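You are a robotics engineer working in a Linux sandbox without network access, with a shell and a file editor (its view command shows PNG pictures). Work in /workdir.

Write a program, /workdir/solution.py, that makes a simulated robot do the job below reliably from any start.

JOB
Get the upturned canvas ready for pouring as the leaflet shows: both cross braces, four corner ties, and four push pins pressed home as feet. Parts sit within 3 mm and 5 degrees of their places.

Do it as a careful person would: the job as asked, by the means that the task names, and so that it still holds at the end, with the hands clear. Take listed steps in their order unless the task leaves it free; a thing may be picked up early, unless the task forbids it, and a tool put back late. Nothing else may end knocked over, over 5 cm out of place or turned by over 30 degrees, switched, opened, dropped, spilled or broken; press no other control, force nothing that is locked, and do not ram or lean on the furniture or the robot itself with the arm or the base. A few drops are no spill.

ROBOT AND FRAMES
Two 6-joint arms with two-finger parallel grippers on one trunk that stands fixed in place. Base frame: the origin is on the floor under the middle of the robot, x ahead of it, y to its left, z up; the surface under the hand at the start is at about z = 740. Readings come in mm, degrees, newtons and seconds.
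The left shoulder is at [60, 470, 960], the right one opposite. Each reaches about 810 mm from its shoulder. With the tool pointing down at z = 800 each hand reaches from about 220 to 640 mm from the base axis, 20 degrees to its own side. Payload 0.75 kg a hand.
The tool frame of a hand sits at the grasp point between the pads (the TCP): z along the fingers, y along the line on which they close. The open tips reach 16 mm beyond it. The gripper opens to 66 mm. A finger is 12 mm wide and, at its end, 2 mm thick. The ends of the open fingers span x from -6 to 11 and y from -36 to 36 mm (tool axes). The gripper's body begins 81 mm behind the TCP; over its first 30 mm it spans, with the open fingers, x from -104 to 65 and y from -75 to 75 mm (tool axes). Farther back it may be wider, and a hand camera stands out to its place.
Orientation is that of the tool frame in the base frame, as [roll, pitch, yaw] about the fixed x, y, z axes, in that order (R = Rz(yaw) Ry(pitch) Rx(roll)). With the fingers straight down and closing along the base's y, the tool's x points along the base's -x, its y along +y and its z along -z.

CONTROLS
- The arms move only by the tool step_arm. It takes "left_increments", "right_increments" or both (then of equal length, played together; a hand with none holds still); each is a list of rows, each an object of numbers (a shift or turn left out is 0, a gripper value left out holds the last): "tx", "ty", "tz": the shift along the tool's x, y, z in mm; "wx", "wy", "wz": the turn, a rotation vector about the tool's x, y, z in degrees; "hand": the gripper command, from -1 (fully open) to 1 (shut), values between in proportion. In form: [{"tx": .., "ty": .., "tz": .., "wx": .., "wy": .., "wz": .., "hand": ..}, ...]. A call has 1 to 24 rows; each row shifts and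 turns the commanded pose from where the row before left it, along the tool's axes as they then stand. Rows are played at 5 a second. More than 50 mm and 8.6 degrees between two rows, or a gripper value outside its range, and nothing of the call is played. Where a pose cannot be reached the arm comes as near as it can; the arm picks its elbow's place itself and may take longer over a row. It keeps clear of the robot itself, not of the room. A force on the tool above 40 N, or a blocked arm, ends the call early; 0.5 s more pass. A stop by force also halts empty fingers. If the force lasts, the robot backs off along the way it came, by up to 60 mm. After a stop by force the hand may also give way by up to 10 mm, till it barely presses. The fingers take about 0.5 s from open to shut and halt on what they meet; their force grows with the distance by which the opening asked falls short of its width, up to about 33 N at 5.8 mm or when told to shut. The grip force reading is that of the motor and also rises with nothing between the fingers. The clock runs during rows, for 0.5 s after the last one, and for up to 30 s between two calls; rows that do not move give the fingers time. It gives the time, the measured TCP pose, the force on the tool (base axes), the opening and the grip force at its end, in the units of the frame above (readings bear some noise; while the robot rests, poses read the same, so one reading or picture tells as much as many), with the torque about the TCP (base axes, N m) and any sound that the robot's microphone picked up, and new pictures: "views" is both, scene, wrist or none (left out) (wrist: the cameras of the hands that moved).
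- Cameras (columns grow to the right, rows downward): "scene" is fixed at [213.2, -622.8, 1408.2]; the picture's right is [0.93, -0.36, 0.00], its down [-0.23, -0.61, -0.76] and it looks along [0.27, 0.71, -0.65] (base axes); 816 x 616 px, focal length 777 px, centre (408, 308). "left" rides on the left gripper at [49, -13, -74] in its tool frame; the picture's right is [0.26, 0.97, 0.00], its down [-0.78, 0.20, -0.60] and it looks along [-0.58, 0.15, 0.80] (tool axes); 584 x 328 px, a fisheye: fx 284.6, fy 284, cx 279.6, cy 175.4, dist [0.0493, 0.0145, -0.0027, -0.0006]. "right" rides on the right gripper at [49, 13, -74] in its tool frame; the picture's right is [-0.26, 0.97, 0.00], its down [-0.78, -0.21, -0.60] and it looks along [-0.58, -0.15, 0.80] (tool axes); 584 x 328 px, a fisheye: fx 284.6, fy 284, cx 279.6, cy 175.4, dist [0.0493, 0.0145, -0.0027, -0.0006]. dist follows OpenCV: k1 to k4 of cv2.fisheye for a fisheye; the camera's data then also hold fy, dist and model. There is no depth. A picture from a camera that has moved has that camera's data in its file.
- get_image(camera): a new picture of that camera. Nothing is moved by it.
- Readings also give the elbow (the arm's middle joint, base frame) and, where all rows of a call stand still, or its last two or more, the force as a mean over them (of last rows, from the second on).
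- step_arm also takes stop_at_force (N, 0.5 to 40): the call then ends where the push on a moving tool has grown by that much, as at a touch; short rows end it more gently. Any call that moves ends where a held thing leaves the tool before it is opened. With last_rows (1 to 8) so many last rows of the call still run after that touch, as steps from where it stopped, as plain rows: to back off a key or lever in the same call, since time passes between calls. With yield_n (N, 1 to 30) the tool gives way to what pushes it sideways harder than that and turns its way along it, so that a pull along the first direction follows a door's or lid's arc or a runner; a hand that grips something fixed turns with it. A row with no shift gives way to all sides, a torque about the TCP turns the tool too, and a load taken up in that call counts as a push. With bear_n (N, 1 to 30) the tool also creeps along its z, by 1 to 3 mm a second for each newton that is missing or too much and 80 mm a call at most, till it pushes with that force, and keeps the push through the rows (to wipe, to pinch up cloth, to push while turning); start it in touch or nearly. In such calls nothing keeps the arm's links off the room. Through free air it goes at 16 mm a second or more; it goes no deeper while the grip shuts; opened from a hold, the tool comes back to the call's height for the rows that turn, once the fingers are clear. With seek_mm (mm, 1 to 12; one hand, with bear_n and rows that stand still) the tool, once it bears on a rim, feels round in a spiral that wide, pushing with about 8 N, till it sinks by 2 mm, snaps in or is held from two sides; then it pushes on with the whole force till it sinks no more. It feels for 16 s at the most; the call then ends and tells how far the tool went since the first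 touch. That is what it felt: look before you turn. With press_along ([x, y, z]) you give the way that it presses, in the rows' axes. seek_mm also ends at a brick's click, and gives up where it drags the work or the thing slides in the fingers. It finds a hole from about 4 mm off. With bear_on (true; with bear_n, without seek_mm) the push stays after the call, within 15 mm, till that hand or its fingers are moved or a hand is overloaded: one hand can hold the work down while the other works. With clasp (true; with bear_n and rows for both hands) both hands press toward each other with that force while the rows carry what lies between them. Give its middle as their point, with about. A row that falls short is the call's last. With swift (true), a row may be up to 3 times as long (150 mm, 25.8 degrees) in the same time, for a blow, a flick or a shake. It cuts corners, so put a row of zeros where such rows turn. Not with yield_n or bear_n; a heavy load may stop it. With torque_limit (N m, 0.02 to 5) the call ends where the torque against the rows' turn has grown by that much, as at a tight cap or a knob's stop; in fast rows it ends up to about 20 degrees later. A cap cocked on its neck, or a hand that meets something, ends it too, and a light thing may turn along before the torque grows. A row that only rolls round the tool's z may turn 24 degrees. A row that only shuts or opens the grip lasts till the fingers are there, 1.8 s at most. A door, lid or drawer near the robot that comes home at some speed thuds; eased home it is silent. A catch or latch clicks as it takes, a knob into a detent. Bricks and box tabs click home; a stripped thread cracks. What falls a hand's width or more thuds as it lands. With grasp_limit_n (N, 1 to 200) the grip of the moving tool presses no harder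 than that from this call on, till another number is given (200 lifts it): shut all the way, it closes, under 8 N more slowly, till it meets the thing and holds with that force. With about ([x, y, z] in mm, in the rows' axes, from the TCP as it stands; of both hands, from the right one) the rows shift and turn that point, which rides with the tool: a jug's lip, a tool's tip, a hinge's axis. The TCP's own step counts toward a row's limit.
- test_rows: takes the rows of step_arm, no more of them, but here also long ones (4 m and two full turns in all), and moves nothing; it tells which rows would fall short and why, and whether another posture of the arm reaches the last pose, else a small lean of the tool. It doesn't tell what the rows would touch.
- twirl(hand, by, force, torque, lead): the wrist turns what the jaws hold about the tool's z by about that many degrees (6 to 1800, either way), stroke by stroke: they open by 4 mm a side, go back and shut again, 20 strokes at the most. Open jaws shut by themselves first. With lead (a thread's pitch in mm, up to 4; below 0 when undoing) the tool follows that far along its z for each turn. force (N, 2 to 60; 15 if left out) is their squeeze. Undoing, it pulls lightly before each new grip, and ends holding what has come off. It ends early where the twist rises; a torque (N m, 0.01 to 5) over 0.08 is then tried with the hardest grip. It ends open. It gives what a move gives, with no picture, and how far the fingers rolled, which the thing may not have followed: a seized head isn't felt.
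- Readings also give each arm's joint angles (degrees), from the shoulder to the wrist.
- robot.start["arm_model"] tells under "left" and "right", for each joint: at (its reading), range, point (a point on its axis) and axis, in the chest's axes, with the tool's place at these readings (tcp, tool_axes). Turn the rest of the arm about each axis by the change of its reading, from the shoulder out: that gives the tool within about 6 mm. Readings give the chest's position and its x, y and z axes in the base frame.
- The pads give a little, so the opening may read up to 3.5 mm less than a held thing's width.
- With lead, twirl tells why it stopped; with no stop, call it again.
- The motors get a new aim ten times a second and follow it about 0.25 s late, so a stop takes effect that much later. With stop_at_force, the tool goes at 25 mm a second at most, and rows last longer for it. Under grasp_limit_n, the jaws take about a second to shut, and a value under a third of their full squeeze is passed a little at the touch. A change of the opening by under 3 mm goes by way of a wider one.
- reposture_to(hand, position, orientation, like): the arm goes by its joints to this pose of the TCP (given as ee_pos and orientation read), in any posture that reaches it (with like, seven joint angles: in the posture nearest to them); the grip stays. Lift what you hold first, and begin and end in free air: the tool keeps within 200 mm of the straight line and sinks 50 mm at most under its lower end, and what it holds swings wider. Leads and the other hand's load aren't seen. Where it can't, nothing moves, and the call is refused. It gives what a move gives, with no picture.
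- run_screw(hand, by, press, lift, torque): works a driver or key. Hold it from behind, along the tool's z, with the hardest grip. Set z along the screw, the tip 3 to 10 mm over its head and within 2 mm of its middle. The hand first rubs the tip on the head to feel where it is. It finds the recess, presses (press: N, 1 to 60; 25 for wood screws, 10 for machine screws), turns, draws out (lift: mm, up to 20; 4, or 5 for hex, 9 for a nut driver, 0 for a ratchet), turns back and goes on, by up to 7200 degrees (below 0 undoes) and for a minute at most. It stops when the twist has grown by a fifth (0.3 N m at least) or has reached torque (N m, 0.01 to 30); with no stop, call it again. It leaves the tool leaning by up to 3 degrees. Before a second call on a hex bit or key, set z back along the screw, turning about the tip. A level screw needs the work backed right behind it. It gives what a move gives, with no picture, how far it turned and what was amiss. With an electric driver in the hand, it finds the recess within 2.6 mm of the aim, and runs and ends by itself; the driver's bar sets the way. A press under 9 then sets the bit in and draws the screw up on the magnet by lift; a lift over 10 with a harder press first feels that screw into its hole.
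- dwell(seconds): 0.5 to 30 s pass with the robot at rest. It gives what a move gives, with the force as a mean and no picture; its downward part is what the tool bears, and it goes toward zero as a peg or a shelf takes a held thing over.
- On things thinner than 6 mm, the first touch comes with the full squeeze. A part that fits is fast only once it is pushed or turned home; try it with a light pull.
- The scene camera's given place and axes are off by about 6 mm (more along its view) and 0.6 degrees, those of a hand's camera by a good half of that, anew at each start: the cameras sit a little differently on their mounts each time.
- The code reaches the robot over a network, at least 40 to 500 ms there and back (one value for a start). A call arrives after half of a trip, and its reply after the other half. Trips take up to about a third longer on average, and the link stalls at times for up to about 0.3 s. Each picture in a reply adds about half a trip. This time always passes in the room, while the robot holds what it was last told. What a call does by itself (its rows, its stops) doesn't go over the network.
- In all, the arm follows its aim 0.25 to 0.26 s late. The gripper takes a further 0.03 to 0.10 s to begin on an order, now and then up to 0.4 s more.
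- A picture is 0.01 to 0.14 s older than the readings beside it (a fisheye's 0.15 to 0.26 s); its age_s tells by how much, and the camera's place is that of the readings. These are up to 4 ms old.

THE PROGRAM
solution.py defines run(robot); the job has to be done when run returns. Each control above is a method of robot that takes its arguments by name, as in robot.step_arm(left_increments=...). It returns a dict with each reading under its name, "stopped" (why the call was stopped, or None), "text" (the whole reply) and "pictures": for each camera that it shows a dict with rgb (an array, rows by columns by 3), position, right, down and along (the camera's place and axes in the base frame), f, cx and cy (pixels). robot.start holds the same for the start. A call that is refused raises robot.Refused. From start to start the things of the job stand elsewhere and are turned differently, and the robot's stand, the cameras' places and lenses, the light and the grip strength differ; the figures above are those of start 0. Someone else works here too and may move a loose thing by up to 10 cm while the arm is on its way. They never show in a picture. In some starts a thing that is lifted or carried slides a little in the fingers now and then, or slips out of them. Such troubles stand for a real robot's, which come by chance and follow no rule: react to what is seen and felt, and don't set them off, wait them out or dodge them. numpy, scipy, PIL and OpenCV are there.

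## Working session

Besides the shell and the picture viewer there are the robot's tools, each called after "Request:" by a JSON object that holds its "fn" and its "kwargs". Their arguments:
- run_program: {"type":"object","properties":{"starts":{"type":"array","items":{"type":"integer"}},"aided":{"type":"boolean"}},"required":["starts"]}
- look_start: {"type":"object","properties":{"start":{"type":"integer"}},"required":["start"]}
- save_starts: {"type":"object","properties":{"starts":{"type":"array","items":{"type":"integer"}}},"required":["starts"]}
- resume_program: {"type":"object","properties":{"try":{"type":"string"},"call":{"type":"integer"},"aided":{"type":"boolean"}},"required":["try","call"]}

Start 0 reads:
time_s: 0.0
left_ee_pos: [300.6, 187.5, 1083.8]
left_orientation: [179.1, -0.8, 179.9]
left_contact_force: [-0.4, -0.2, 0.1]
left_ft_torque: [0.01, 0.0, 0.02]
left_width: 66.1
left_gripper_force: 0.1
left_joint angles: [49.6, 3.3, 0.0, 81.4, 0.0, 96.5, 49.4]
left_elbow: [110.1, 412.1, 1256.0]
right_ee_pos: [332.7, -116.5, 1024.0]
right_orientation: [-179.0, -0.8, 179.8]
right_contact_force: [0.2, 0.3, -0.3]
right_ft_torque: [-0.05, 0.01, 0.01]
right_width: 66.1
right_gripper_force: 0.0
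right_joint angles: [52.3, 18.3, 0.0, 72.1, 0.0, 90.9, 52.5]
right_elbow: [151.9, -351.1, 1226.0]
chest position: [0.1, 0.3, 959.9]
chest axes: [[1.0, 0.0004, 0.0], [-0.0004, 1.0, 0.0], [0.0, 0.0, 1.0]]
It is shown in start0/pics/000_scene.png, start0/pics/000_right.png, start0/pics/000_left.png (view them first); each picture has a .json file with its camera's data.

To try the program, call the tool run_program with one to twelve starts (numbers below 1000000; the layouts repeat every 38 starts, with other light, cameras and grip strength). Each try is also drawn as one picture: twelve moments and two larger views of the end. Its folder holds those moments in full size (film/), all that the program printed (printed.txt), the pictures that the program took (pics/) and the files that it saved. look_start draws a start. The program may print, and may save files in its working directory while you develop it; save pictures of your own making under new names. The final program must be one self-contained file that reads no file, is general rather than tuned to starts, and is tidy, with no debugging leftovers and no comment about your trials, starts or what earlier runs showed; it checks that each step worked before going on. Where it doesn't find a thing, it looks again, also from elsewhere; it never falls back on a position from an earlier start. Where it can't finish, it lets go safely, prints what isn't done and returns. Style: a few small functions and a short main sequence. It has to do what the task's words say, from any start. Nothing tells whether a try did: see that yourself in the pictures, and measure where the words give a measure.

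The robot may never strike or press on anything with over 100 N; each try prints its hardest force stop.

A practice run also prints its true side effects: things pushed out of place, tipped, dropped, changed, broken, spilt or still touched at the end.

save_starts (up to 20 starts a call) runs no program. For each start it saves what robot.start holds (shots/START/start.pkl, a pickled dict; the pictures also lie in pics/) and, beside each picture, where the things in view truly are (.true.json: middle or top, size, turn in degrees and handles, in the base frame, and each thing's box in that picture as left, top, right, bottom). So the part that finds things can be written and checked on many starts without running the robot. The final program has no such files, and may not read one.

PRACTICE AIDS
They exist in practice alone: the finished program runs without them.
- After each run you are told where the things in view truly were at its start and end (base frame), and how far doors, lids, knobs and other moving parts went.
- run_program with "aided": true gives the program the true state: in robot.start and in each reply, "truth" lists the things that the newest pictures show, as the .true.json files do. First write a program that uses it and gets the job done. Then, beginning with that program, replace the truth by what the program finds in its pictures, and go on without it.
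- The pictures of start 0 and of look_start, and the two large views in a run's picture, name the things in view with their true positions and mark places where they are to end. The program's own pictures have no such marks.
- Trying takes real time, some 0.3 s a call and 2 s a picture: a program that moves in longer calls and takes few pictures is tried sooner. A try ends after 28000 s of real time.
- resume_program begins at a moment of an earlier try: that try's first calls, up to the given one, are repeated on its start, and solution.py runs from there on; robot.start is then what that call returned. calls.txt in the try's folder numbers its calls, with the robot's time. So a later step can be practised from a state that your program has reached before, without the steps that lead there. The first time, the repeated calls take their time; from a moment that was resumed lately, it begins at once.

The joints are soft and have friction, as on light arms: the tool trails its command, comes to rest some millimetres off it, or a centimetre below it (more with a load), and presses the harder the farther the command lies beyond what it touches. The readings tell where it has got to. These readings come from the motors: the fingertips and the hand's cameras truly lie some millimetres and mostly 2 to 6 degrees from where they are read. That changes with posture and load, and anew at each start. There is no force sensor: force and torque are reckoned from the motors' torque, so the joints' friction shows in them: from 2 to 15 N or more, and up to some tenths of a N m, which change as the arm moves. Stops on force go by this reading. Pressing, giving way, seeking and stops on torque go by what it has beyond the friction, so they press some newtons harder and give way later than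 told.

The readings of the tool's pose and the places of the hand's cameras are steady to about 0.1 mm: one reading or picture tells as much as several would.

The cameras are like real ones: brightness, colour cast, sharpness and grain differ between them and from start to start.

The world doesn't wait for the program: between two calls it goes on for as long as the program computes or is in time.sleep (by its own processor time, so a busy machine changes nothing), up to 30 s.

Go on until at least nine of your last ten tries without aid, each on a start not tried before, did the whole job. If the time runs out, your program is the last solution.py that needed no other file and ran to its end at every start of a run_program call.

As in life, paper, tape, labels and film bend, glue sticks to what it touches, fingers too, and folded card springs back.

```bash
cd /workdir; ls -laR . | head -50; cat start0/pics/*.json; nproc; free -g; python3 -c "import cv2,scipy,numpy;print(cv2.__version__,scipy.__version__,numpy.__version__)"; pip list 2>/dev/null
```

```text
.:
total 16
drwxr-xr-x  4 agent agent 4096 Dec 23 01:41 .
drwxr-xr-x 22 root  root  4096 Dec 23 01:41 ..
drwxr-xr-x  2 agent agent 4096 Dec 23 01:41 pics
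drwxr-xr-x  3 agent agent 4096 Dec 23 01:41 start0

./pics:
total 8
drwxr-xr-x 2 agent agent 4096 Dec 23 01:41 .
drwxr-xr-x 4 agent agent 4096 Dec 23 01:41 ..

./start0:
total 12
drwxr-xr-x 3 agent agent 4096 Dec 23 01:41 .
drwxr-xr-x 4 agent agent 4096 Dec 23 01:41 ..
drwxr-xr-x 2 agent agent 4096 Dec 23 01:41 pics

./start0/pics:
total 1236
drwxr-xr-x 2 agent agent   4096 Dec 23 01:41 .
drwxr-xr-x 3 agent agent   4096 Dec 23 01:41 ..
-rw-r--r-- 1 agent agent    272 Jan  1  1970 000_left.json
-rw-r--r-- 1 agent agent 248934 Jan  1  1970 000_left.png
-rw-r--r-- 1 agent agent    276 Jan  1  1970 000_right.json
-rw-r--r-- 1 agent agent 280331 Jan  1  1970 000_right.png
-rw-r--r-- 1 agent agent    196 Jan  1  1970 000_scene.json
-rw-r--r-- 1 agent agent 710071 Jan  1  1970 000_scene.png
{"position": [252.3, 173.7, 1157.4], "right": [-0.2524, 0.9675, 0.0175], "down": [0.7848, 0.1941, 0.5885], "along": [0.566, 0.1622, -0.8083], "f": 284.6, "cx": 279.6, "cy": 175.4, "fy": 284.0, "dist": [0.0493, 0.0145, -0.0027, -0.0006], "model": "fisheye", "age_s": 0.187}{"position": [286.1, -103.0, 1099.2], "right": [0.2605, 0.9653, -0.0229], "down": [0.7833, -0.1973, 0.5895], "along": [0.5645, -0.1715, -0.8074], "f": 284.6, "cx": 279.6, "cy": 175.4, "fy": 284.0, "dist": [0.0493, 0.0145, -0.0027, -0.0006], "model": "fisheye", "age_s": 0.199}{"position": [213.2, -622.8, 1408.2], "right": [0.9329, -0.3601, 0.0], "down": [-0.2347, -0.6081, -0.7584], "along": [0.2731, 0.7075, -0.6518], "f": 777.4, "cx": 408.0, "cy": 308.0, "age_s": 0.13}2
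               total        used        free      shared  buff/cache   available
Mem:               3           0           3           0           0           3
Swap:              0           0           0
4.12.0 1.16.1 2.3.5
```

View /workdir/start0/pics/000_scene.png

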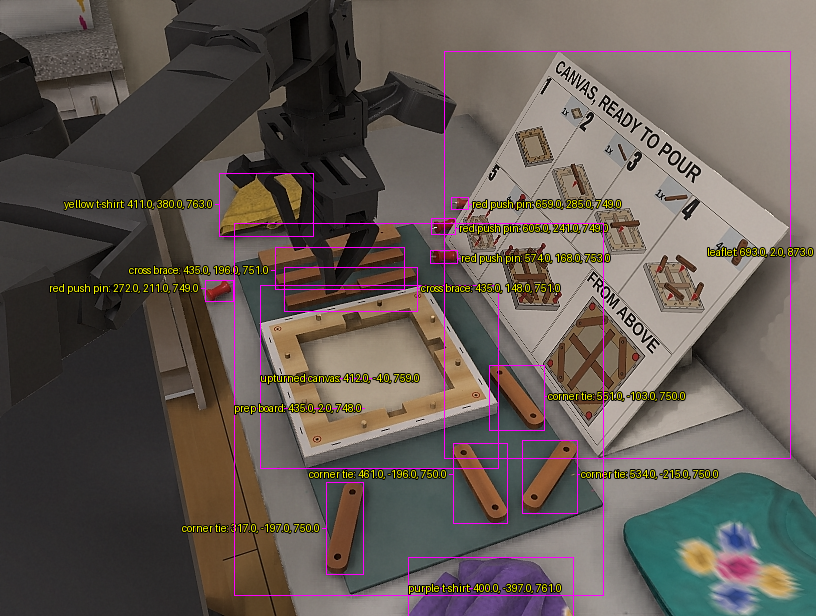

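View /workdir/start0/pics/000_right.png

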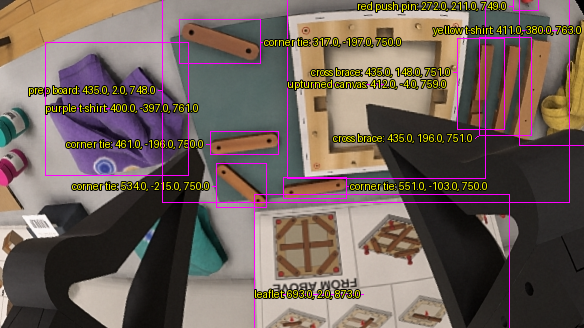

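View /workdir/start0/pics/000_left.png

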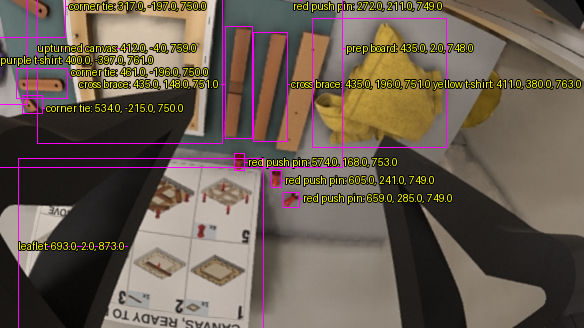

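Request:
{"fn": "save_starts", "kwargs": {"starts": [0,1,2,3,4,5,6,7,8,9,10,11,12,13,14,15,16,17,18,19]}}

```text
shots/0: start.pkl, pics/000_scene.true.json, pics/000_right.true.json, pics/000_left.true.json
shots/1: start.pkl, pics/000_scene.true.json, pics/000_right.true.json, pics/000_left.true.json
shots/2: start.pkl, pics/000_scene.true.json, pics/000_right.true.json, pics/000_left.true.json
shots/3: start.pkl, pics/000_scene.true.json, pics/000_right.true.json, pics/000_left.true.json
shots/4: start.pkl, pics/000_scene.true.json, pics/000_right.true.json, pics/000_left.true.json
shots/5: start.pkl, pics/000_scene.true.json, pics/000_right.true.json, pics/000_left.true.json
shots/6: start.pkl, pics/000_scene.true.json, pics/000_right.true.json, pics/000_left.true.json
shots/7: start.pkl, pics/000_scene.true.json, pics/000_right.true.json, pics/000_left.true.json
shots/8: start.pkl, pics/000_scene.true.json, pics/000_right.true.json, pics/000_left.true.json
shots/9: start.pkl, pics/000_scene.true.json, pics/000_right.true.json, pics/000_left.true.json
shots/10: start.pkl, pics/000_scene.true.json, pics/000_right.true.json, pics/000_left.true.json
shots/11: start.pkl, pics/000_scene.true.json, pics/000_right.true.json, pics/000_left.true.json
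shots/12: start.pkl, pics/000_scene.true.json, pics/000_right.true.json, pics/000_left.true.json
shots/13: start.pkl, pics/000_scene.true.json, pics/000_right.true.json, pics/000_left.true.json
shots/14: start.pkl, pics/000_scene.true.json, pics/000_right.true.json, pics/000_left.true.json
shots/15: start.pkl, pics/000_scene.true.json, pics/000_right.true.json, pics/000_left.true.json
shots/16: start.pkl, pics/000_scene.true.json, pics/000_right.true.json, pics/000_left.true.json
shots/17: start.pkl, pics/000_scene.true.json, pics/000_right.true.json, pics/000_left.true.json
shots/18: start.pkl, pics/000_scene.true.json, pics/000_right.true.json, pics/000_left.true.json
shots/19: start.pkl, pics/000_scene.true.json, pics/000_right.true.json, pics/000_left.true.json
```

```bash
cd /workdir; ls -R shots | head -30; cat shots/0/pics/*scene*.true.json; python3 -c "
import pickle
s=pickle.load(open('shots/0/start.pkl','rb'))
for k,v in s.items():
    if k!='pictures': print(k,v)
"; python3 -c "import torch" ; python3 -c "import sklearn"; python3 -c "import matplotlib"; which gcc g++
```

```text
shots:
0
1
10
11
12
13
14
15
16
17
18
19
2
3
4
5
6
7
8
9

shots/0:
pics
start.pkl

shots/0/pics:
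000_left.json
000_left.png
000_left.true.json
{"time_s": 0.0, "things": [{"name": "upturned canvas", "centre": [412.0, -4.0, 759.0], "size": [220.0, 220.0, 26.0], "yaw": -1.0, "tilt": 0, "foot_top_z": [746.0, 772.0], "box": [260, 285, 498, 468]}, {"name": "cross brace", "centre": [435.0, 148.0, 751.0], "size": [179.0, 20.0, 10.0], "yaw": -180.0, "tilt": 0, "foot_top_z": [746.0, 756.0], "box": [284, 267, 417, 311]}, {"name": "cross brace", "centre": [435.0, 196.0, 751.0], "size": [179.0, 20.0, 10.0], "yaw": -180.0, "tilt": 180, "foot_top_z": [746.0, 756.0], "box": [275, 247, 404, 289]}, {"name": "corner tie", "centre": [317.0, -197.0, 750.0], "size": [98.0, 20.0, 9.0], "yaw": -119.0, "tilt": 0, "foot_top_z": [746.0, 755.0], "box": [326, 482, 363, 574]}, {"name": "corner tie", "centre": [534.0, -215.0, 750.0], "size": [98.0, 20.0, 9.0], "yaw": -145.0, "tilt": 0, "foot_top_z": [746.0, 755.0], "box": [522, 440, 577, 513]}, {"name": "corner tie", "centre": [461.0, -196.0, 750.0], "size": [98.0, 20.0, 9.0], "yaw": -89.0, "tilt": 0, "foot_top_z": [746.0, 755.0], "box": [453, 443, 507, 523]}, {"name": "corner tie", "centre": [551.0, -103.0, 750.0], "size": [98.0, 20.0, 9.0], "yaw": 94.0, "tilt": 0, "foot_top_z": [746.0, 755.0], "box": [489, 365, 544, 430]}, {"name": "red push pin", "centre": [659.0, 285.0, 749.0], "size": [18.0, 18.0, 38.0], "yaw": -118.0, "tilt": 91, "foot_top_z": [736.0, 761.0], "box": [451, 197, 468, 209]}, {"name": "red push pin", "centre": [574.0, 168.0, 753.0], "size": [18.0, 18.0, 38.0], "yaw": -57.0, "tilt": 105, "foot_top_z": [737.0, 769.0], "box": [430, 250, 457, 263]}, {"name": "red push pin", "centre": [272.0, 211.0, 749.0], "size": [18.0, 18.0, 38.0], "yaw": 110.0, "tilt": 91, "foot_top_z": [736.0, 761.0], "box": [205, 280, 233, 301]}, {"name": "red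 push pin", "centre": [605.0, 241.0, 749.0], "size": [18.0, 18.0, 38.0], "yaw": 88.0, "tilt": 91, "foot_top_z": [738.0, 759.0], "box": [431, 218, 455, 234]}, {"name": "prep board", "centre": [435.0, 2.0, 748.0], "size": [530.0, 270.0, 17.0], "yaw": -90.0, "tilt": 0, "foot_top_z": [740.0, 757.0], "box": [234, 223, 603, 595]}, {"name": "purple t-shirt", "centre": [400.0, -397.0, 761.0], "corners": [[326.0, -316.0, 749.0], [297.0, -451.0, 750.0], [460.0, -485.0, 755.0], [448.0, -289.0, 755.0]], "top_z": 798.0, "own_corners": [[357.0, -405.0, 745.0], [342.0, -378.0, 742.0], [386.0, -442.0, 741.0], [342.0, -323.0, 741.0]], "lies_open": 0.27, "neck": [438.0, -408.0, 746.0], "box": [408, 557, 573, 616]}, {"name": "yellow t-shirt", "centre": [411.0, 380.0, 763.0], "corners": [[295.0, 338.0, 754.0], [434.0, 269.0, 763.0], [509.0, 341.0, 742.0], [408.0, 501.0, 745.0]], "top_z": 800.0, "own_corners": [[321.0, 389.0, 742.0], [370.0, 311.0, 755.0], [437.0, 279.0, 751.0], [410.0, 487.0, 741.0]], "lies_open": 0.24, "neck": [503.0, 316.0, 754.0], "box": [219, 173, 313, 236]}, {"name": "leaflet", "centre": [693.0, 2.0, 873.0], "size": [420.0, 193.0, 265.0], "yaw": -90.0, "tilt": 0, "foot_top_z": [740.0, 1005.0], "box": [444, 51, 790, 458]}]}stopped None
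text time_s: 0.0
left_ee_pos: [300.6, 187.5, 1083.8]
left_orientation: [179.1, -0.8, 179.9]
left_contact_force: [-0.4, -0.2, 0.1]
left_ft_torque: [0.01, 0.0, 0.02]
left_width: 66.1
left_gripper_force: 0.1
left_joint angles: [49.6, 3.3, 0.0, 81.4, 0.0, 96.5, 49.4]
left_elbow: [110.1, 412.1, 1256.0]
right_ee_pos: [332.7, -116.5, 1024.0]
right_orientation: [-179.0, -0.8, 179.8]
right_contact_force: [0.2, 0.3, -0.3]
right_ft_torque: [-0.05, 0.01, 0.01]
right_width: 66.1
right_gripper_force: 0.0
right_joint angles: [52.3, 18.3, 0.0, 72.1, 0.0, 90.9, 52.5]
right_elbow: [151.9, -351.1, 1226.0]
chest position: [0.1, 0.3, 959.9]
chest axes: [[1.0, 0.0004, 0.0], [-0.0004, 1.0, 0.0], [0.0, 0.0, 1.0]]
time_s 0.0
left_ee_pos [300.6, 187.5, 1083.8]
left_orientation [179.1, -0.8, 179.9]
left_contact_force [-0.4, -0.2, 0.1]
left_ft_torque [0.01, 0.0, 0.02]
left_width 66.1
left_gripper_force 0.1
left_joint angles [49.6, 3.3, 0.0, 81.4, 0.0, 96.5, 49.4]
left_elbow [110.1, 412.1, 1256.0]
right_ee_pos [332.7, -116.5, 1024.0]
right_orientation [-179.0, -0.8, 179.8]
right_contact_force [0.2, 0.3, -0.3]
right_ft_torque [-0.05, 0.01, 0.01]
right_width 66.1
right_gripper_force 0.0
right_joint angles [52.3, 18.3, 0.0, 72.1, 0.0, 90.9, 52.5]
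right_elbow [151.9, -351.1, 1226.0]
chest position [0.1, 0.3, 959.9]
chest axes [[1.0, 0.0004, 0.0], [-0.0004, 1.0, 0.0], [0.0, 0.0, 1.0]]
arm_model {'left': {'at': [49.59, 3.33, 0.0, 81.39, 0.02, 96.54, 49.38], 'range': [[-175.0, 175.0], [-104.0, 70.0], [0.0, 0.0], [2.0, 178.0], [-175.0, 175.0], [-105.0, 126.0], [-175.0, 175.0]], 'point': [[60.0, 470.0, -48.0], [60.0, 470.0, 0.0], [60.0, 470.0, 0.0], [109.8, 411.5, 296.0], [238.9, 259.8, 314.4], [303.5, 184.0, 323.6], [302.0, 185.7, 218.9]], 'axis': [[0.0, 0.0, -1.0], [0.7614, 0.6483, 0.0], [0.0, 0.0, 0.0], [0.7614, 0.6483, 0.0], [-0.6455, 0.7582, -0.0919], [0.7614, 0.6482, -0.0004], [0.0146, -0.0166, 0.9998]], 'slides': [False, False, False, False, False, False, False], 'tcp': [300.7, 187.3, 123.9], 'tool_axes': [[-0.9999, 0.0029, 0.0139], [0.0031, 0.9999, 0.0166], [-0.0138, 0.0166, -0.9998]]}, 'right': {'at': [52.33, 18.3, 0.0, 72.13, 0.04, 90.87, 52.53], 'range': [[-175.0, 175.0], [-104.0, 70.0], [0.0, 0.0], [2.0, 178.0], [-175.0, 175.0], [-105.0, 126.0], [-175.0, 175.0]], 'point': [[60.0, -470.0, -48.1], [60.0, -470.0, 0.0], [60.0, -470.0, 0.0], [152.1, -350.7, 266.1], [274.4, -192.4, 264.6], [335.5, -113.2, 263.8], [334.0, -115.1, 159.1]], 'axis': [[0.0, 0.0, 1.0], [-0.7915, 0.6112, 0.0], [0.0, 0.0, 0.0], [-0.7915, 0.6112, 0.0], [0.6112, 0.7915, -0.0076], [-0.7915, 0.6112, 0.0007], [-0.0145, -0.0176, -0.9997]], 'slides': [False, False, False, False, False, False, False], 'tcp': [332.7, -116.7, 64.1], 'tool_axes': [[-0.9999, 0.0046, 0.0136], [0.0043, 0.9998, -0.0176], [-0.0137, -0.0176, -0.9998]]}}Traceback (most recent call last):
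  File "<string>", line 1, in <module>
    import torch
ModuleNotFoundError: No module named 'torch'
Traceback (most recent call last):
  File "<string>", line 1, in <module>
    import sklearn
ModuleNotFoundError: No module named 'sklearn'
Traceback (most recent call last):
  File "<string>", line 1, in <module>
    import matplotlib
ModuleNotFoundError: No module named 'matplotlib'
which: no gcc in (/usr/local/sbin:/usr/local/bin:/usr/sbin:/usr/bin:/sbin:/bin)
which: no g++ in (/usr/local/sbin:/usr/local/bin:/usr/sbin:/usr/bin:/sbin:/bin)
```

```bash
cd /workdir; mkdir -p tmp; cat > tmp/mont.py <<'E'
import cv2,numpy as np,sys
def mont(ims,cols,scale=1):
    ims=[cv2.resize(i,None,fx=scale,fy=scale,interpolation=cv2.INTER_AREA if scale<1 else cv2.INTER_CUBIC) if scale!=1 else i for i in ims]
    h=max(i.shape[0] for i in ims);w=max(i.shape[1] for i in ims)
    rows=(len(ims)+cols-1)//cols
    o=np.zeros((rows*h,cols*w,3),np.uint8)
    for k,i in enumerate(ims):
        if i.ndim==2:i=cv2.cvtColor(i,cv2.COLOR_GRAY2BGR)
        o[k//cols*h:k//cols*h+i.shape[0],k%cols*w:k%cols*w+i.shape[1]]=i
    return o
if __name__=='__main__':
    cv2.imwrite(sys.argv[1],mont([cv2.imread(f) for f in sys.argv[4:]],int(sys.argv[2]),float(sys.argv[3])))
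E
python3 tmp/mont.py tmp/a.jpg 3 0.8 shots/{1,2,3,4,5,6}/pics/000_scene.png
python3 - <<'E'
import json,pickle
for s in range(20):
    d={}
    for c in ['scene','left','right']:
        for t in json.load(open(f'shots/{s}/pics/000_{c}.true.json'))['things']:
            d[(t['name'],tuple(t['centre']))]=t
    st=pickle.load(open(f'shots/{s}/start.pkl','rb'))
    print('--',s,st['pictures']['scene']['position'],st['pictures']['scene']['f'],st['chest position'],st['left_ee_pos'],st['right_ee_pos'])
    for n in sorted(set(k[0] for k in d)):
        ts=[t for k,t in d.items() if k[0]==n]
        print('  ',n,ts[0].get('size'),' | '.join(f"{[int(v) for v in t['centre']]} {t.get('yaw')} {t.get('tilt')}" for t in ts))
E
```

```text
-- 0 [ 213.2 -622.8 1408.2] 777.4 [0.1, 0.3, 959.9] [300.6, 187.5, 1083.8] [332.7, -116.5, 1024.0]
   corner tie [98.0, 20.0, 9.0] [317, -197, 750] -119.0 0 | [534, -215, 750] -145.0 0 | [461, -196, 750] -89.0 0 | [551, -103, 750] 94.0 0
   cross brace [179.0, 20.0, 10.0] [435, 148, 751] -180.0 0 | [435, 196, 751] -180.0 180
   leaflet [420.0, 193.0, 265.0] [693, 2, 873] -90.0 0
   prep board [530.0, 270.0, 17.0] [435, 2, 748] -90.0 0
   purple t-shirt None [400, -397, 761] None None
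   red push pin [18.0, 18.0, 38.0] [659, 285, 749] -118.0 91 | [574, 168, 753] -57.0 105 | [272, 211, 749] 110.0 91 | [605, 241, 749] 88.0 91
   upturned canvas [220.0, 220.0, 26.0] [412, -4, 759] -1.0 0
   yellow t-shirt None [411, 380, 763] None None
-- 1 [ 198.1  640.7 1323.5] 845.6 [-0.1, -0.0, 960.0] [329.0, 129.7, 1024.2] [323.2, -141.6, 1006.2]
   corner tie [98.0, 20.0, 9.0] [407, -246, 750] -87.0 0 | [450, -221, 750] 81.0 0 | [511, -246, 750] -89.0 0 | [346, -225, 749] -81.0 18
   cross brace [179.0, 20.0, 10.0] [485, 98, 751] -180.0 0 | [485, 146, 751] -180.0 180
   prep board [530.0, 270.0, 17.0] [485, -48, 748] -90.0 0
   purple t-shirt None [449, -447, 761] None None
   red push pin [18.0, 18.0, 38.0] [347, 42, 752] -57.0 80 | [323, 97, 749] 31.0 91 | [374, 112, 755] -173.0 91 | [362, 160, 755] -176.0 91
   upturned canvas [220.0, 220.0, 26.0] [485, -48, 759] -90.0 0
   yellow t-shirt None [462, 330, 763] None None
-- 2 [ -16.  -728.  1817.1] 846.2 [0.1, -0.0, 960.2] [260.4, 128.2, 1074.8] [269.6, -104.8, 1063.8]
   corner tie [98.0, 20.0, 9.0] [272, -226, 750] 50.0 0 | [359, -246, 750] -92.0 0 | [411, -246, 750] -89.0 0 | [463, -246, 750] -94.0 0
   cross brace [179.0, 20.0, 10.0] [385, 98, 751] -180.0 0 | [385, 146, 751] -180.0 180
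   leaflet [420.0, 193.0, 265.0] [643, -48, 873] -90.0 0
   prep board [530.0, 270.0, 17.0] [385, -48, 748] -90.0 0
   red push pin [18.0, 18.0, 38.0] [237, 168, 749] 57.0 91 | [236, 105, 749] 93.0 91 | [531, 178, 753] -84.0 104 | [483, 323, 749] -20.0 91
   upturned canvas [220.0, 220.0, 26.0] [385, -48, 759] -90.0 0
   yellow t-shirt None [362, 330, 763] None None
-- 3 [ 153.8 -648.7 1433.7] 698.1 [-0.1, -0.1, 960.0] [327.8, 132.5, 1017.3] [329.3, -127.0, 981.9]
   corner tie [98.0, 20.0, 9.0] [280, -223, 750] 79.0 0 | [340, -267, 750] 110.0 0 | [411, -246, 750] -89.0 0 | [463, -246, 750] -94.0 0
   cross brace [179.0, 20.0, 10.0] [385, 98, 751] -180.0 0 | [385, 146, 751] -180.0 180
   leaflet [420.0, 193.0, 265.0] [650, -61, 873] -90.0 0
   prep board [530.0, 270.0, 17.0] [385, -48, 748] -90.0 0
   purple t-shirt None [349, -447, 761] None None
   red push pin [18.0, 18.0, 38.0] [221, -40, 749] 122.0 91 | [603, 259, 749] -52.0 91 | [517, -15, 758] 125.0 17 | [542, 197, 749] -119.0 91
   upturned canvas [220.0, 220.0, 26.0] [385, -48, 759] -90.0 0
   yellow t-shirt None [362, 330, 763] None None
-- 4 [ -479.4 -1545.9  1956.4] 846.2 [0.0, -0.0, 960.0] [436.6, 322.9, 1019.9] [347.5, -51.6, 955.8]
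   corner tie [98.0, 20.0, 9.0] [328, -233, 750] 152.0 0 | [354, -139, 750] 8.0 0 | [461, -196, 750] -89.0 0 | [513, -196, 750] -94.0 0
   cross brace [179.0, 20.0, 10.0] [435, 148, 751] 180.0 0 | [435, 196, 751] 180.0 180
   leaflet [420.0, 193.0, 265.0] [684, 11, 873] -89.0 0
   prep board [530.0, 270.0, 17.0] [435, 2, 748] -90.0 0
   purple t-shirt None [399, -397, 761] None None
   red push pin [18.0, 18.0, 38.0] [357, 246, 767] 90.0 0 | [632, 360, 749] 20.0 91 | [301, 213, 752] -104.0 83 | [533, 355, 749] 99.0 91
   upturned canvas [220.0, 220.0, 26.0] [435, 2, 759] -90.0 0
   yellow t-shirt None [412, 380, 763] None None
-- 5 [ 199.7  808.  1067.4] 846.2 [-0.1, -0.1, 960.2] [372.7, 189.4, 1012.0] [377.4, -176.3, 992.6]
   corner tie [98.0, 20.0, 9.0] [357, -196, 750] -87.0 0 | [409, -196, 750] -92.0 0 | [461, -196, 750] -89.0 0 | [512, -233, 750] 89.0 0
   cross brace [179.0, 20.0, 10.0] [435, 148, 751] -180.0 0 | [435, 196, 751] -180.0 180
   folded teal t-shirt [180.0, 199.0, 20.0] [650, -379, 770] -89.0 0
   leaflet [420.0, 193.0, 265.0] [693, 2, 873] -90.0 0
   prep board [530.0, 270.0, 17.0] [435, 2, 748] -90.0 0
   purple t-shirt None [399, -397, 761] None None
   red push pin [18.0, 18.0, 38.0] [271, -30, 749] 115.0 91 | [634, 291, 749] -51.0 91 | [586, 235, 759] 122.0 180 | [548, 202, 755] -128.0 91
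   upturned canvas [220.0, 220.0, 26.0] [435, 2, 759] -90.0 0
   yellow t-shirt None [412, 380, 763] None None
-- 6 [  38.8  747.1 1664.9] 616.0 [-0.0, 0.1, 960.1] [315.2, 728.1, 1064.0] [325.8, -136.1, 1057.4]
   corner tie [98.0, 20.0, 9.0] [303, -196, 750] -113.0 0 | [409, -196, 750] -92.0 0 | [461, -196, 750] -89.0 0 | [513, -196, 750] -94.0 0
   cross brace [179.0, 20.0, 10.0] [435, 148, 751] -180.0 0 | [435, 196, 751] -180.0 180
   leaflet [420.0, 193.0, 265.0] [699, -26, 873] -90.0 0
   prep board [530.0, 270.0, 17.0] [435, 2, 748] -90.0 0
   purple t-shirt None [400, -397, 761] None None
   red push pin [18.0, 18.0, 38.0] [674, 277, 749] -56.0 91 | [581, 79, 749] 170.0 91 | [560, 291, 749] -117.0 91 | [588, 329, 749] -109.0 91
   upturned canvas [220.0, 220.0, 26.0] [408, 0, 759] 88.0 0
-- 7 [  54.3 -945.6 1505.7] 846.2 [-0.0, -0.2, 960.0] [310.1, 171.3, 1066.4] [267.9, -108.8, 1061.4]
   corner tie [98.0, 20.0, 9.0] [357, -196, 750] -87.0 0 | [409, -196, 750] -92.0 0 | [495, -177, 750] 82.0 0 | [297, -181, 750] -82.0 20
   cross brace [179.0, 20.0, 10.0] [435, 148, 751] -180.0 0 | [435, 196, 751] -180.0 180
   prep board [530.0, 270.0, 17.0] [435, 2, 748] -90.0 0
   purple t-shirt None [399, -397, 761] None None
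   red push pin [18.0, 18.0, 38.0] [274, 132, 749] 143.0 91 | [559, 330, 749] 3.0 91 | [623, 216, 750] 169.0 85 | [580, 184, 749] -98.0 91
   upturned canvas [220.0, 220.0, 26.0] [435, 2, 759] -90.0 0
   yellow t-shirt None [412, 380, 763] None None
-- 8 [ 172.1 -690.2 1378. ] 757.5 [0.0, -0.2, 959.9] [402.3, 216.4, 1006.1] [327.3, -132.9, 1009.5]
   corner tie [98.0, 20.0, 9.0] [357, -196, 750] -87.0 0 | [403, -178, 750] 83.0 0 | [509, -187, 750] -69.0 0 | [303, -213, 750] -107.0 0
   cross brace [179.0, 20.0, 10.0] [435, 148, 751] 180.0 0 | [435, 196, 751] 180.0 180
   leaflet [420.0, 193.0, 265.0] [693, 2, 873] -90.0 0
   prep board [530.0, 270.0, 17.0] [435, 2, 748] -90.0 0
   purple t-shirt None [399, -397, 761] None None
   red push pin [18.0, 18.0, 38.0] [559, 192, 755] 163.0 91 | [529, 297, 749] -176.0 91 | [313, 172, 755] -86.0 91 | [669, 277, 749] -20.0 91
   upturned canvas [220.0, 220.0, 26.0] [435, 2, 759] -90.0 0
   yellow t-shirt None [412, 380, 763] None None
-- 9 [ 126.7  697.8 1433.5] 801.9 [-0.1, -0.0, 960.0] [321.0, 147.9, 1002.4] [332.7, -117.6, 1009.0]
   corner tie [98.0, 20.0, 9.0] [357, -196, 750] -87.0 0 | [409, -196, 750] -92.0 0 | [461, -196, 750] -89.0 0 | [535, -174, 750] 88.0 0
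   cross brace [179.0, 20.0, 10.0] [435, 148, 751] 180.0 0 | [435, 196, 751] 180.0 180
   leaflet [420.0, 193.0, 265.0] [696, -30, 873] -89.0 0
   prep board [530.0, 270.0, 17.0] [435, 2, 748] -90.0 0
   purple t-shirt None [399, -397, 761] None None
   red push pin [18.0, 18.0, 38.0] [278, 47, 749] 23.0 91 | [274, 236, 749] 119.0 91 | [634, 251, 749] -57.0 91 | [669, 274, 749] -103.0 91
   upturned canvas [220.0, 220.0, 26.0] [435, 2, 759] -90.0 0
   yellow t-shirt None [412, 380, 763] None None
-- 10 [  60.8 -659.9 1342.4] 846.2 [0.1, -0.1, 960.0] [314.6, 161.9, 1055.5] [335.9, -107.0, 1019.7]
   corner tie [98.0, 20.0, 9.0] [324, -216, 750] -93.0 0 | [409, -196, 750] -92.0 0 | [461, -196, 750] -89.0 0 | [513, -196, 750] -94.0 0
   cross brace [179.0, 20.0, 10.0] [435, 148, 751] -180.0 0 | [435, 196, 751] -180.0 180
   leaflet [420.0, 193.0, 265.0] [693, 2, 873] -90.0 0
   prep board [530.0, 270.0, 17.0] [435, 2, 748] -90.0 0
   purple t-shirt None [399, -397, 761] None None
   red push pin [18.0, 18.0, 38.0] [297, 25, 752] -43.0 80 | [327, 131, 755] 42.0 91 | [604, 318, 749] -63.0 91 | [583, 193, 749] -64.0 91
   upturned canvas [220.0, 220.0, 26.0] [435, 2, 759] -90.0 0
   yellow t-shirt None [412, 380, 763] None None
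-- 11 [ 113.2  -35.4 1741.5] 684.1 [0.0, 0.1, 959.8] [378.4, 175.7, 981.8] [335.1, -109.8, 1011.3]
   corner tie [98.0, 20.0, 9.0] [375, -174, 750] -117.0 0 | [429, -210, 750] 89.0 0 | [523, -201, 750] -15.0 0 | [309, -170, 750] 85.0 0
   cross brace [179.0, 20.0, 10.0] [435, 148, 751] -180.0 0 | [435, 196, 751] -180.0 180
   leaflet [420.0, 193.0, 265.0] [693, 2, 873] -90.0 0
   prep board [530.0, 270.0, 17.0] [435, 2, 748] -90.0 0
   purple t-shirt None [399, -397, 761] None None
   red push pin [18.0, 18.0, 38.0] [547, 217, 755] 115.0 91 | [288, 155, 749] 104.0 91 | [616, 253, 749] 108.0 91 | [373, 248, 767] 117.0 0
   upturned canvas [220.0, 220.0, 26.0] [435, 2, 759] -90.0 0
   yellow t-shirt None [412, 380, 763] None None
-- 12 [-235.  -860.4 2105.4] 846.2 [0.1, -0.0, 959.9] [334.1, 115.3, 980.1] [320.1, -149.9, 1006.7]
   corner tie [98.0, 20.0, 9.0] [273, -203, 750] -26.0 0 | [359, -246, 750] -92.0 0 | [411, -246, 750] -89.0 0 | [463, -246, 750] -94.0 0
   cross brace [179.0, 20.0, 10.0] [385, 98, 751] 180.0 0 | [385, 146, 751] 180.0 180
   leaflet [420.0, 193.0, 265.0] [646, -33, 873] -92.0 0
   prep board [530.0, 270.0, 17.0] [385, -48, 748] -90.0 0
   purple t-shirt None [349, -447, 761] None None
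   red push pin [18.0, 18.0, 38.0] [263, 228, 749] -170.0 91 | [527, 239, 749] -36.0 91 | [347, 198, 767] 107.0 0 | [557, 246, 749] 140.0 91
   upturned canvas [220.0, 220.0, 26.0] [385, -48, 759] -90.0 0
   yellow t-shirt None [362, 330, 763] None None
-- 13 [-259.5  788.8 2225.8] 846.2 [0.1, 0.1, 959.9] [326.7, 135.0, 1002.9] [313.6, -162.7, 1064.3]
   corner tie [98.0, 20.0, 9.0] [285, -248, 750] 27.0 0 | [359, -246, 750] -92.0 0 | [411, -246, 750] -89.0 0 | [498, -253, 750] -115.0 0
   cross brace [179.0, 20.0, 10.0] [385, 98, 751] 180.0 0 | [385, 146, 751] 180.0 180
   leaflet [420.0, 193.0, 265.0] [643, -48, 873] -90.0 0
   prep board [530.0, 270.0, 17.0] [385, -48, 748] -90.0 0
   purple t-shirt None [349, -447, 761] None None
   red push pin [18.0, 18.0, 38.0] [552, 218, 749] -63.0 91 | [274, 173, 755] 178.0 91 | [535, 53, 753] -41.0 47 | [559, 281, 749] -11.0 91
   upturned canvas [220.0, 220.0, 26.0] [385, -48, 759] -90.0 0
   yellow t-shirt None [362, 330, 763] None None
-- 14 [ 222.7  569.  1470. ] 654.5 [0.1, -0.0, 959.8] [325.3, 138.9, 1018.4] [342.7, -81.0, 1018.1]
   corner tie [98.0, 20.0, 9.0] [339, -208, 750] 76.0 0 | [409, -196, 750] -92.0 0 | [461, -196, 750] -89.0 0 | [513, -196, 750] -94.0 0
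   cross brace [179.0, 20.0, 10.0] [435, 148, 751] -180.0 0 | [435, 196, 751] -180.0 180
   leaflet [420.0, 193.0, 265.0] [693, 2, 873] -90.0 0
   prep board [530.0, 270.0, 17.0] [435, 2, 748] -90.0 0
   purple t-shirt None [399, -397, 761] None None
   red push pin [18.0, 18.0, 38.0] [597, 251, 749] 91.0 91 | [544, 172, 755] 98.0 91 | [546, 252, 758] 165.0 65 | [277, 266, 749] 58.0 91
   upturned canvas [220.0, 220.0, 26.0] [435, 2, 759] -90.0 0
   yellow t-shirt None [412, 380, 763] None None
-- 15 [-484.6 -944.6 1837.7] 846.2 [-0.0, 0.1, 960.1] [263.3, 121.8, 1071.5] [376.3, -179.6, 988.4]
   corner tie [98.0, 20.0, 9.0] [357, -196, 750] -87.0 0 | [409, -196, 750] -92.0 0 | [461, -196, 750] -89.0 0 | [313, -183, 750] 80.0 0
   cross brace [179.0, 20.0, 10.0] [435, 148, 751] -180.0 0 | [434, 196, 751] -180.0 180
   folded teal t-shirt [180.0, 199.0, 20.0] [650, -379, 770] -89.0 0 | [656, -373, 750] -91.0 0
   leaflet [420.0, 193.0, 265.0] [693, 2, 873] -90.0 0
   prep board [530.0, 270.0, 17.0] [435, 2, 748] -90.0 0
   purple t-shirt None [400, -397, 761] None None
   red push pin [18.0, 18.0, 38.0] [527, 289, 749] -54.0 91 | [559, 225, 755] -121.0 91 | [275, 279, 749] 128.0 91
   upturned canvas [220.0, 220.0, 26.0] [400, 9, 759] 180.0 0
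   yellow t-shirt None [411, 380, 763] None None
-- 16 [ 224.6  -24.9 1690.9] 790.5 [0.0, 0.1, 960.0] [402.8, 271.6, 1022.4] [345.7, -63.4, 989.4]
   corner tie [98.0, 20.0, 9.0] [309, -162, 750] -122.0 0 | [409, -146, 750] -92.0 0 | [461, -146, 750] -89.0 0 | [513, -146, 750] -94.0 0
   cross brace [179.0, 20.0, 10.0] [435, 198, 751] 180.0 0 | [435, 246, 751] 180.0 180
   leaflet [420.0, 193.0, 265.0] [693, 52, 873] -90.0 0
   prep board [530.0, 270.0, 17.0] [435, 52, 748] -90.0 0
   purple t-shirt None [399, -347, 761] None None
   red push pin [18.0, 18.0, 38.0] [268, 136, 749] 136.0 91 | [409, 296, 767] 90.0 0 | [294, 275, 751] -77.0 77 | [582, 172, 749] 176.0 91
   upturned canvas [220.0, 220.0, 26.0] [435, 52, 759] -90.0 0
   yellow t-shirt None [412, 430, 763] None None
-- 17 [ 162.2 -592.3 1422.2] 833.6 [-0.1, 0.0, 960.1] [331.8, 120.2, 1006.5] [269.0, -106.8, 1068.0]
   corner tie [98.0, 20.0, 9.0] [378, -239, 750] -139.0 0 | [459, -246, 750] -92.0 0 | [511, -246, 750] -89.0 0 | [563, -246, 750] -94.0 0
   cross brace [179.0, 20.0, 10.0] [485, 98, 751] 180.0 0 | [485, 146, 751] 180.0 180
   leaflet [420.0, 193.0, 265.0] [742, 25, 873] -91.0 0
   prep board [530.0, 270.0, 17.0] [485, -48, 748] -90.0 0
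   red push pin [18.0, 18.0, 38.0] [321, -66, 749] 145.0 91 | [459, 196, 767] 90.0 0 | [612, 141, 755] -13.0 91 | [595, 235, 749] -110.0 91
   upturned canvas [220.0, 220.0, 26.0] [485, -48, 759] -90.0 0
   yellow t-shirt None [462, 330, 763] None None
-- 18 [ 152.8 -647.6 1375.6] 769.5 [-0.1, 0.0, 960.0] [325.9, 137.9, 1019.4] [267.1, -111.3, 1074.7]
   corner tie [98.0, 20.0, 9.0] [307, -246, 750] -87.0 0 | [359, -246, 750] -92.0 0 | [411, -246, 750] -89.0 0 | [463, -246, 750] -94.0 0
   cross brace [179.0, 20.0, 10.0] [385, 98, 751] 180.0 0 | [385, 146, 751] 180.0 180
   leaflet [420.0, 193.0, 265.0] [642, -3, 873] -92.0 0
   prep board [530.0, 270.0, 17.0] [385, -48, 748] -90.0 0
   red push pin [18.0, 18.0, 38.0] [226, 36, 749] 11.0 91 | [485, 261, 749] 76.0 91 | [235, 157, 749] 77.0 91 | [533, 132, 749] 149.0 91
   upturned canvas [220.0, 220.0, 26.0] [385, -48, 759] -90.0 0
   yellow t-shirt None [362, 330, 763] None None
-- 19 [ 212.9  -98.  1697.7] 806.6 [0.2, 0.1, 960.0] [316.5, 158.6, 1082.0] [277.7, -77.3, 1067.1]
   corner tie [98.0, 20.0, 9.0] [335, -189, 750] 111.0 0 | [409, -196, 750] -92.0 0 | [461, -196, 750] -89.0 0 | [522, -184, 750] -73.0 0
   cross brace [179.0, 20.0, 10.0] [435, 148, 751] -180.0 0 | [435, 196, 751] -180.0 180
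   prep board [530.0, 270.0, 17.0] [435, 2, 748] -90.0 0
   red push pin [18.0, 18.0, 38.0] [318, 10, 755] 90.0 91 | [552, 278, 749] -170.0 91 | [485, 244, 767] -107.0 0 | [283, 303, 749] 110.0 91
   upturned canvas [220.0, 220.0, 26.0] [448, 13, 759] 1.0 0
   yellow t-shirt None [411, 380, 763] None None
```

View /workdir/tmp/a.jpg

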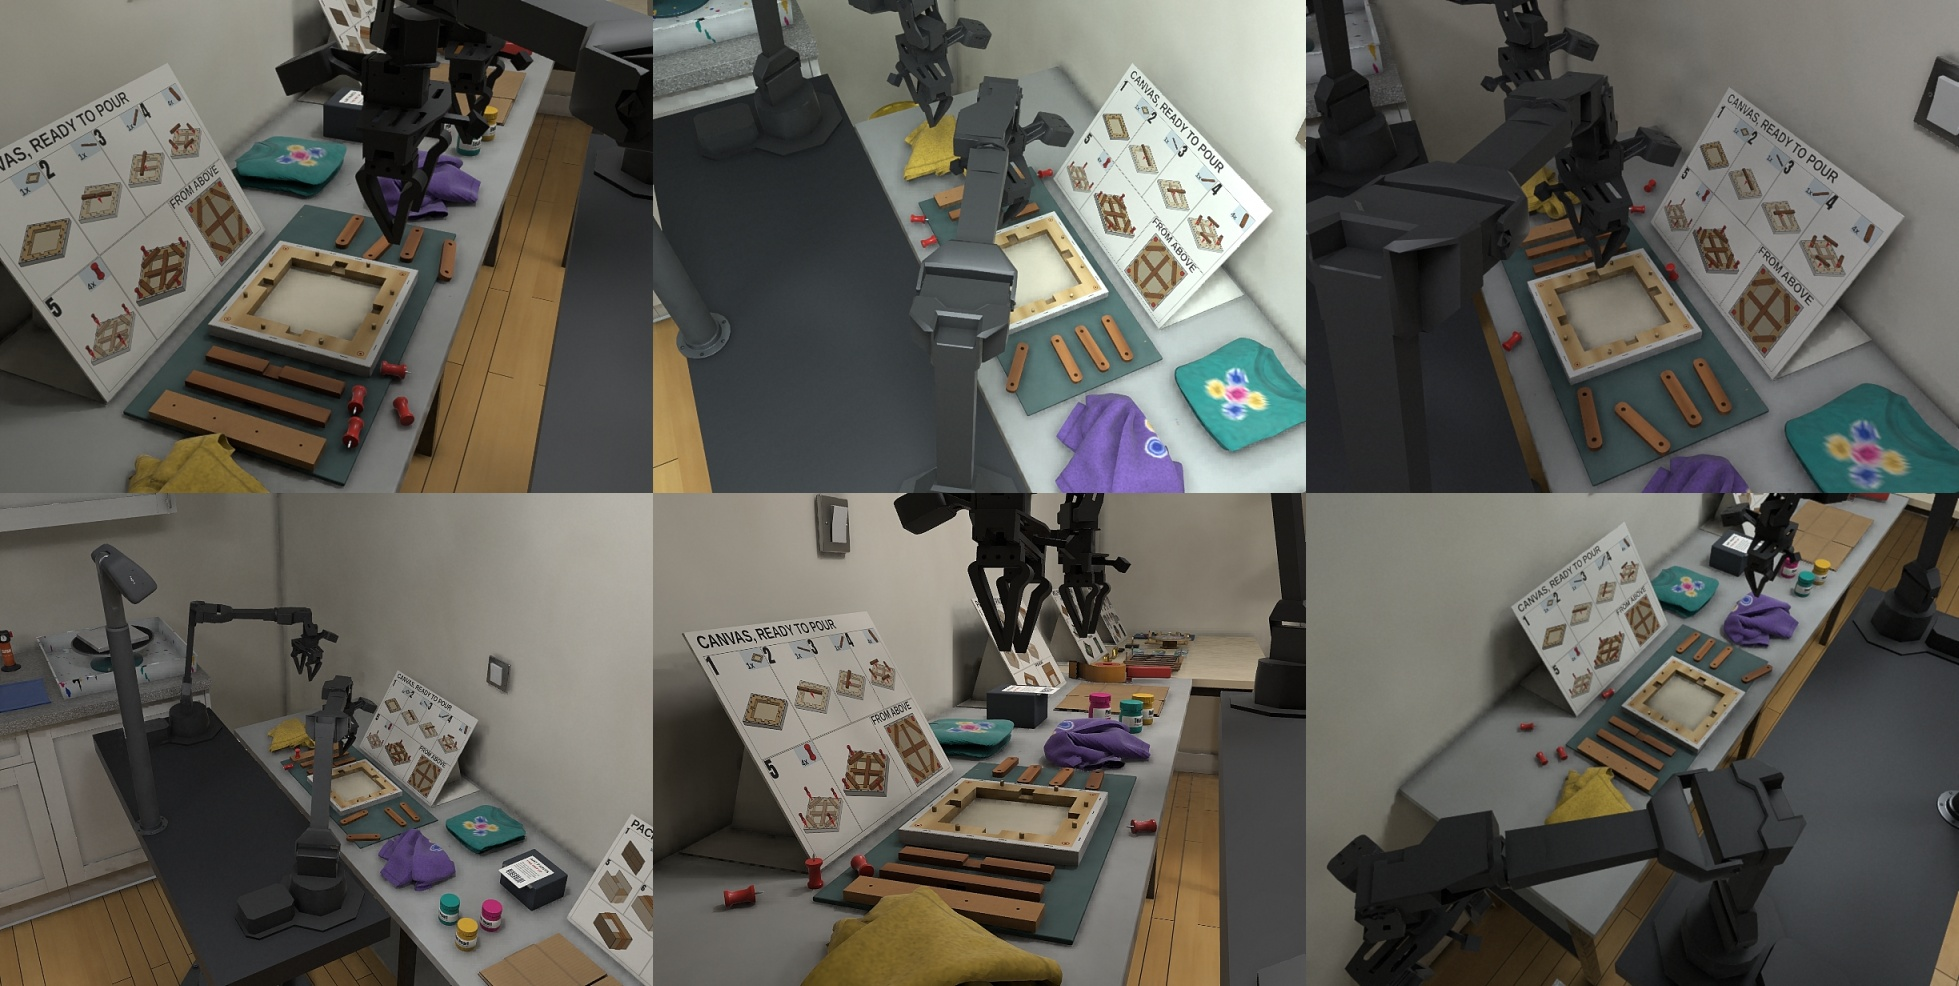

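```bash
cd /workdir; python3 - <<'E'
import cv2,sys
sys.path.insert(0,'tmp')
from mont import mont
a=cv2.imread('shots/1/pics/000_scene.png')
b=cv2.imread('shots/5/pics/000_scene.png')
cv2.imwrite('tmp/a.jpg',mont([a[280:610,170:560],b[130:460,30:420],b[340:600,60:450],cv2.imread('shots/16/pics/000_scene.png')[0:330,200:590]],2,2.4))
E
```

```text
(no output)
```

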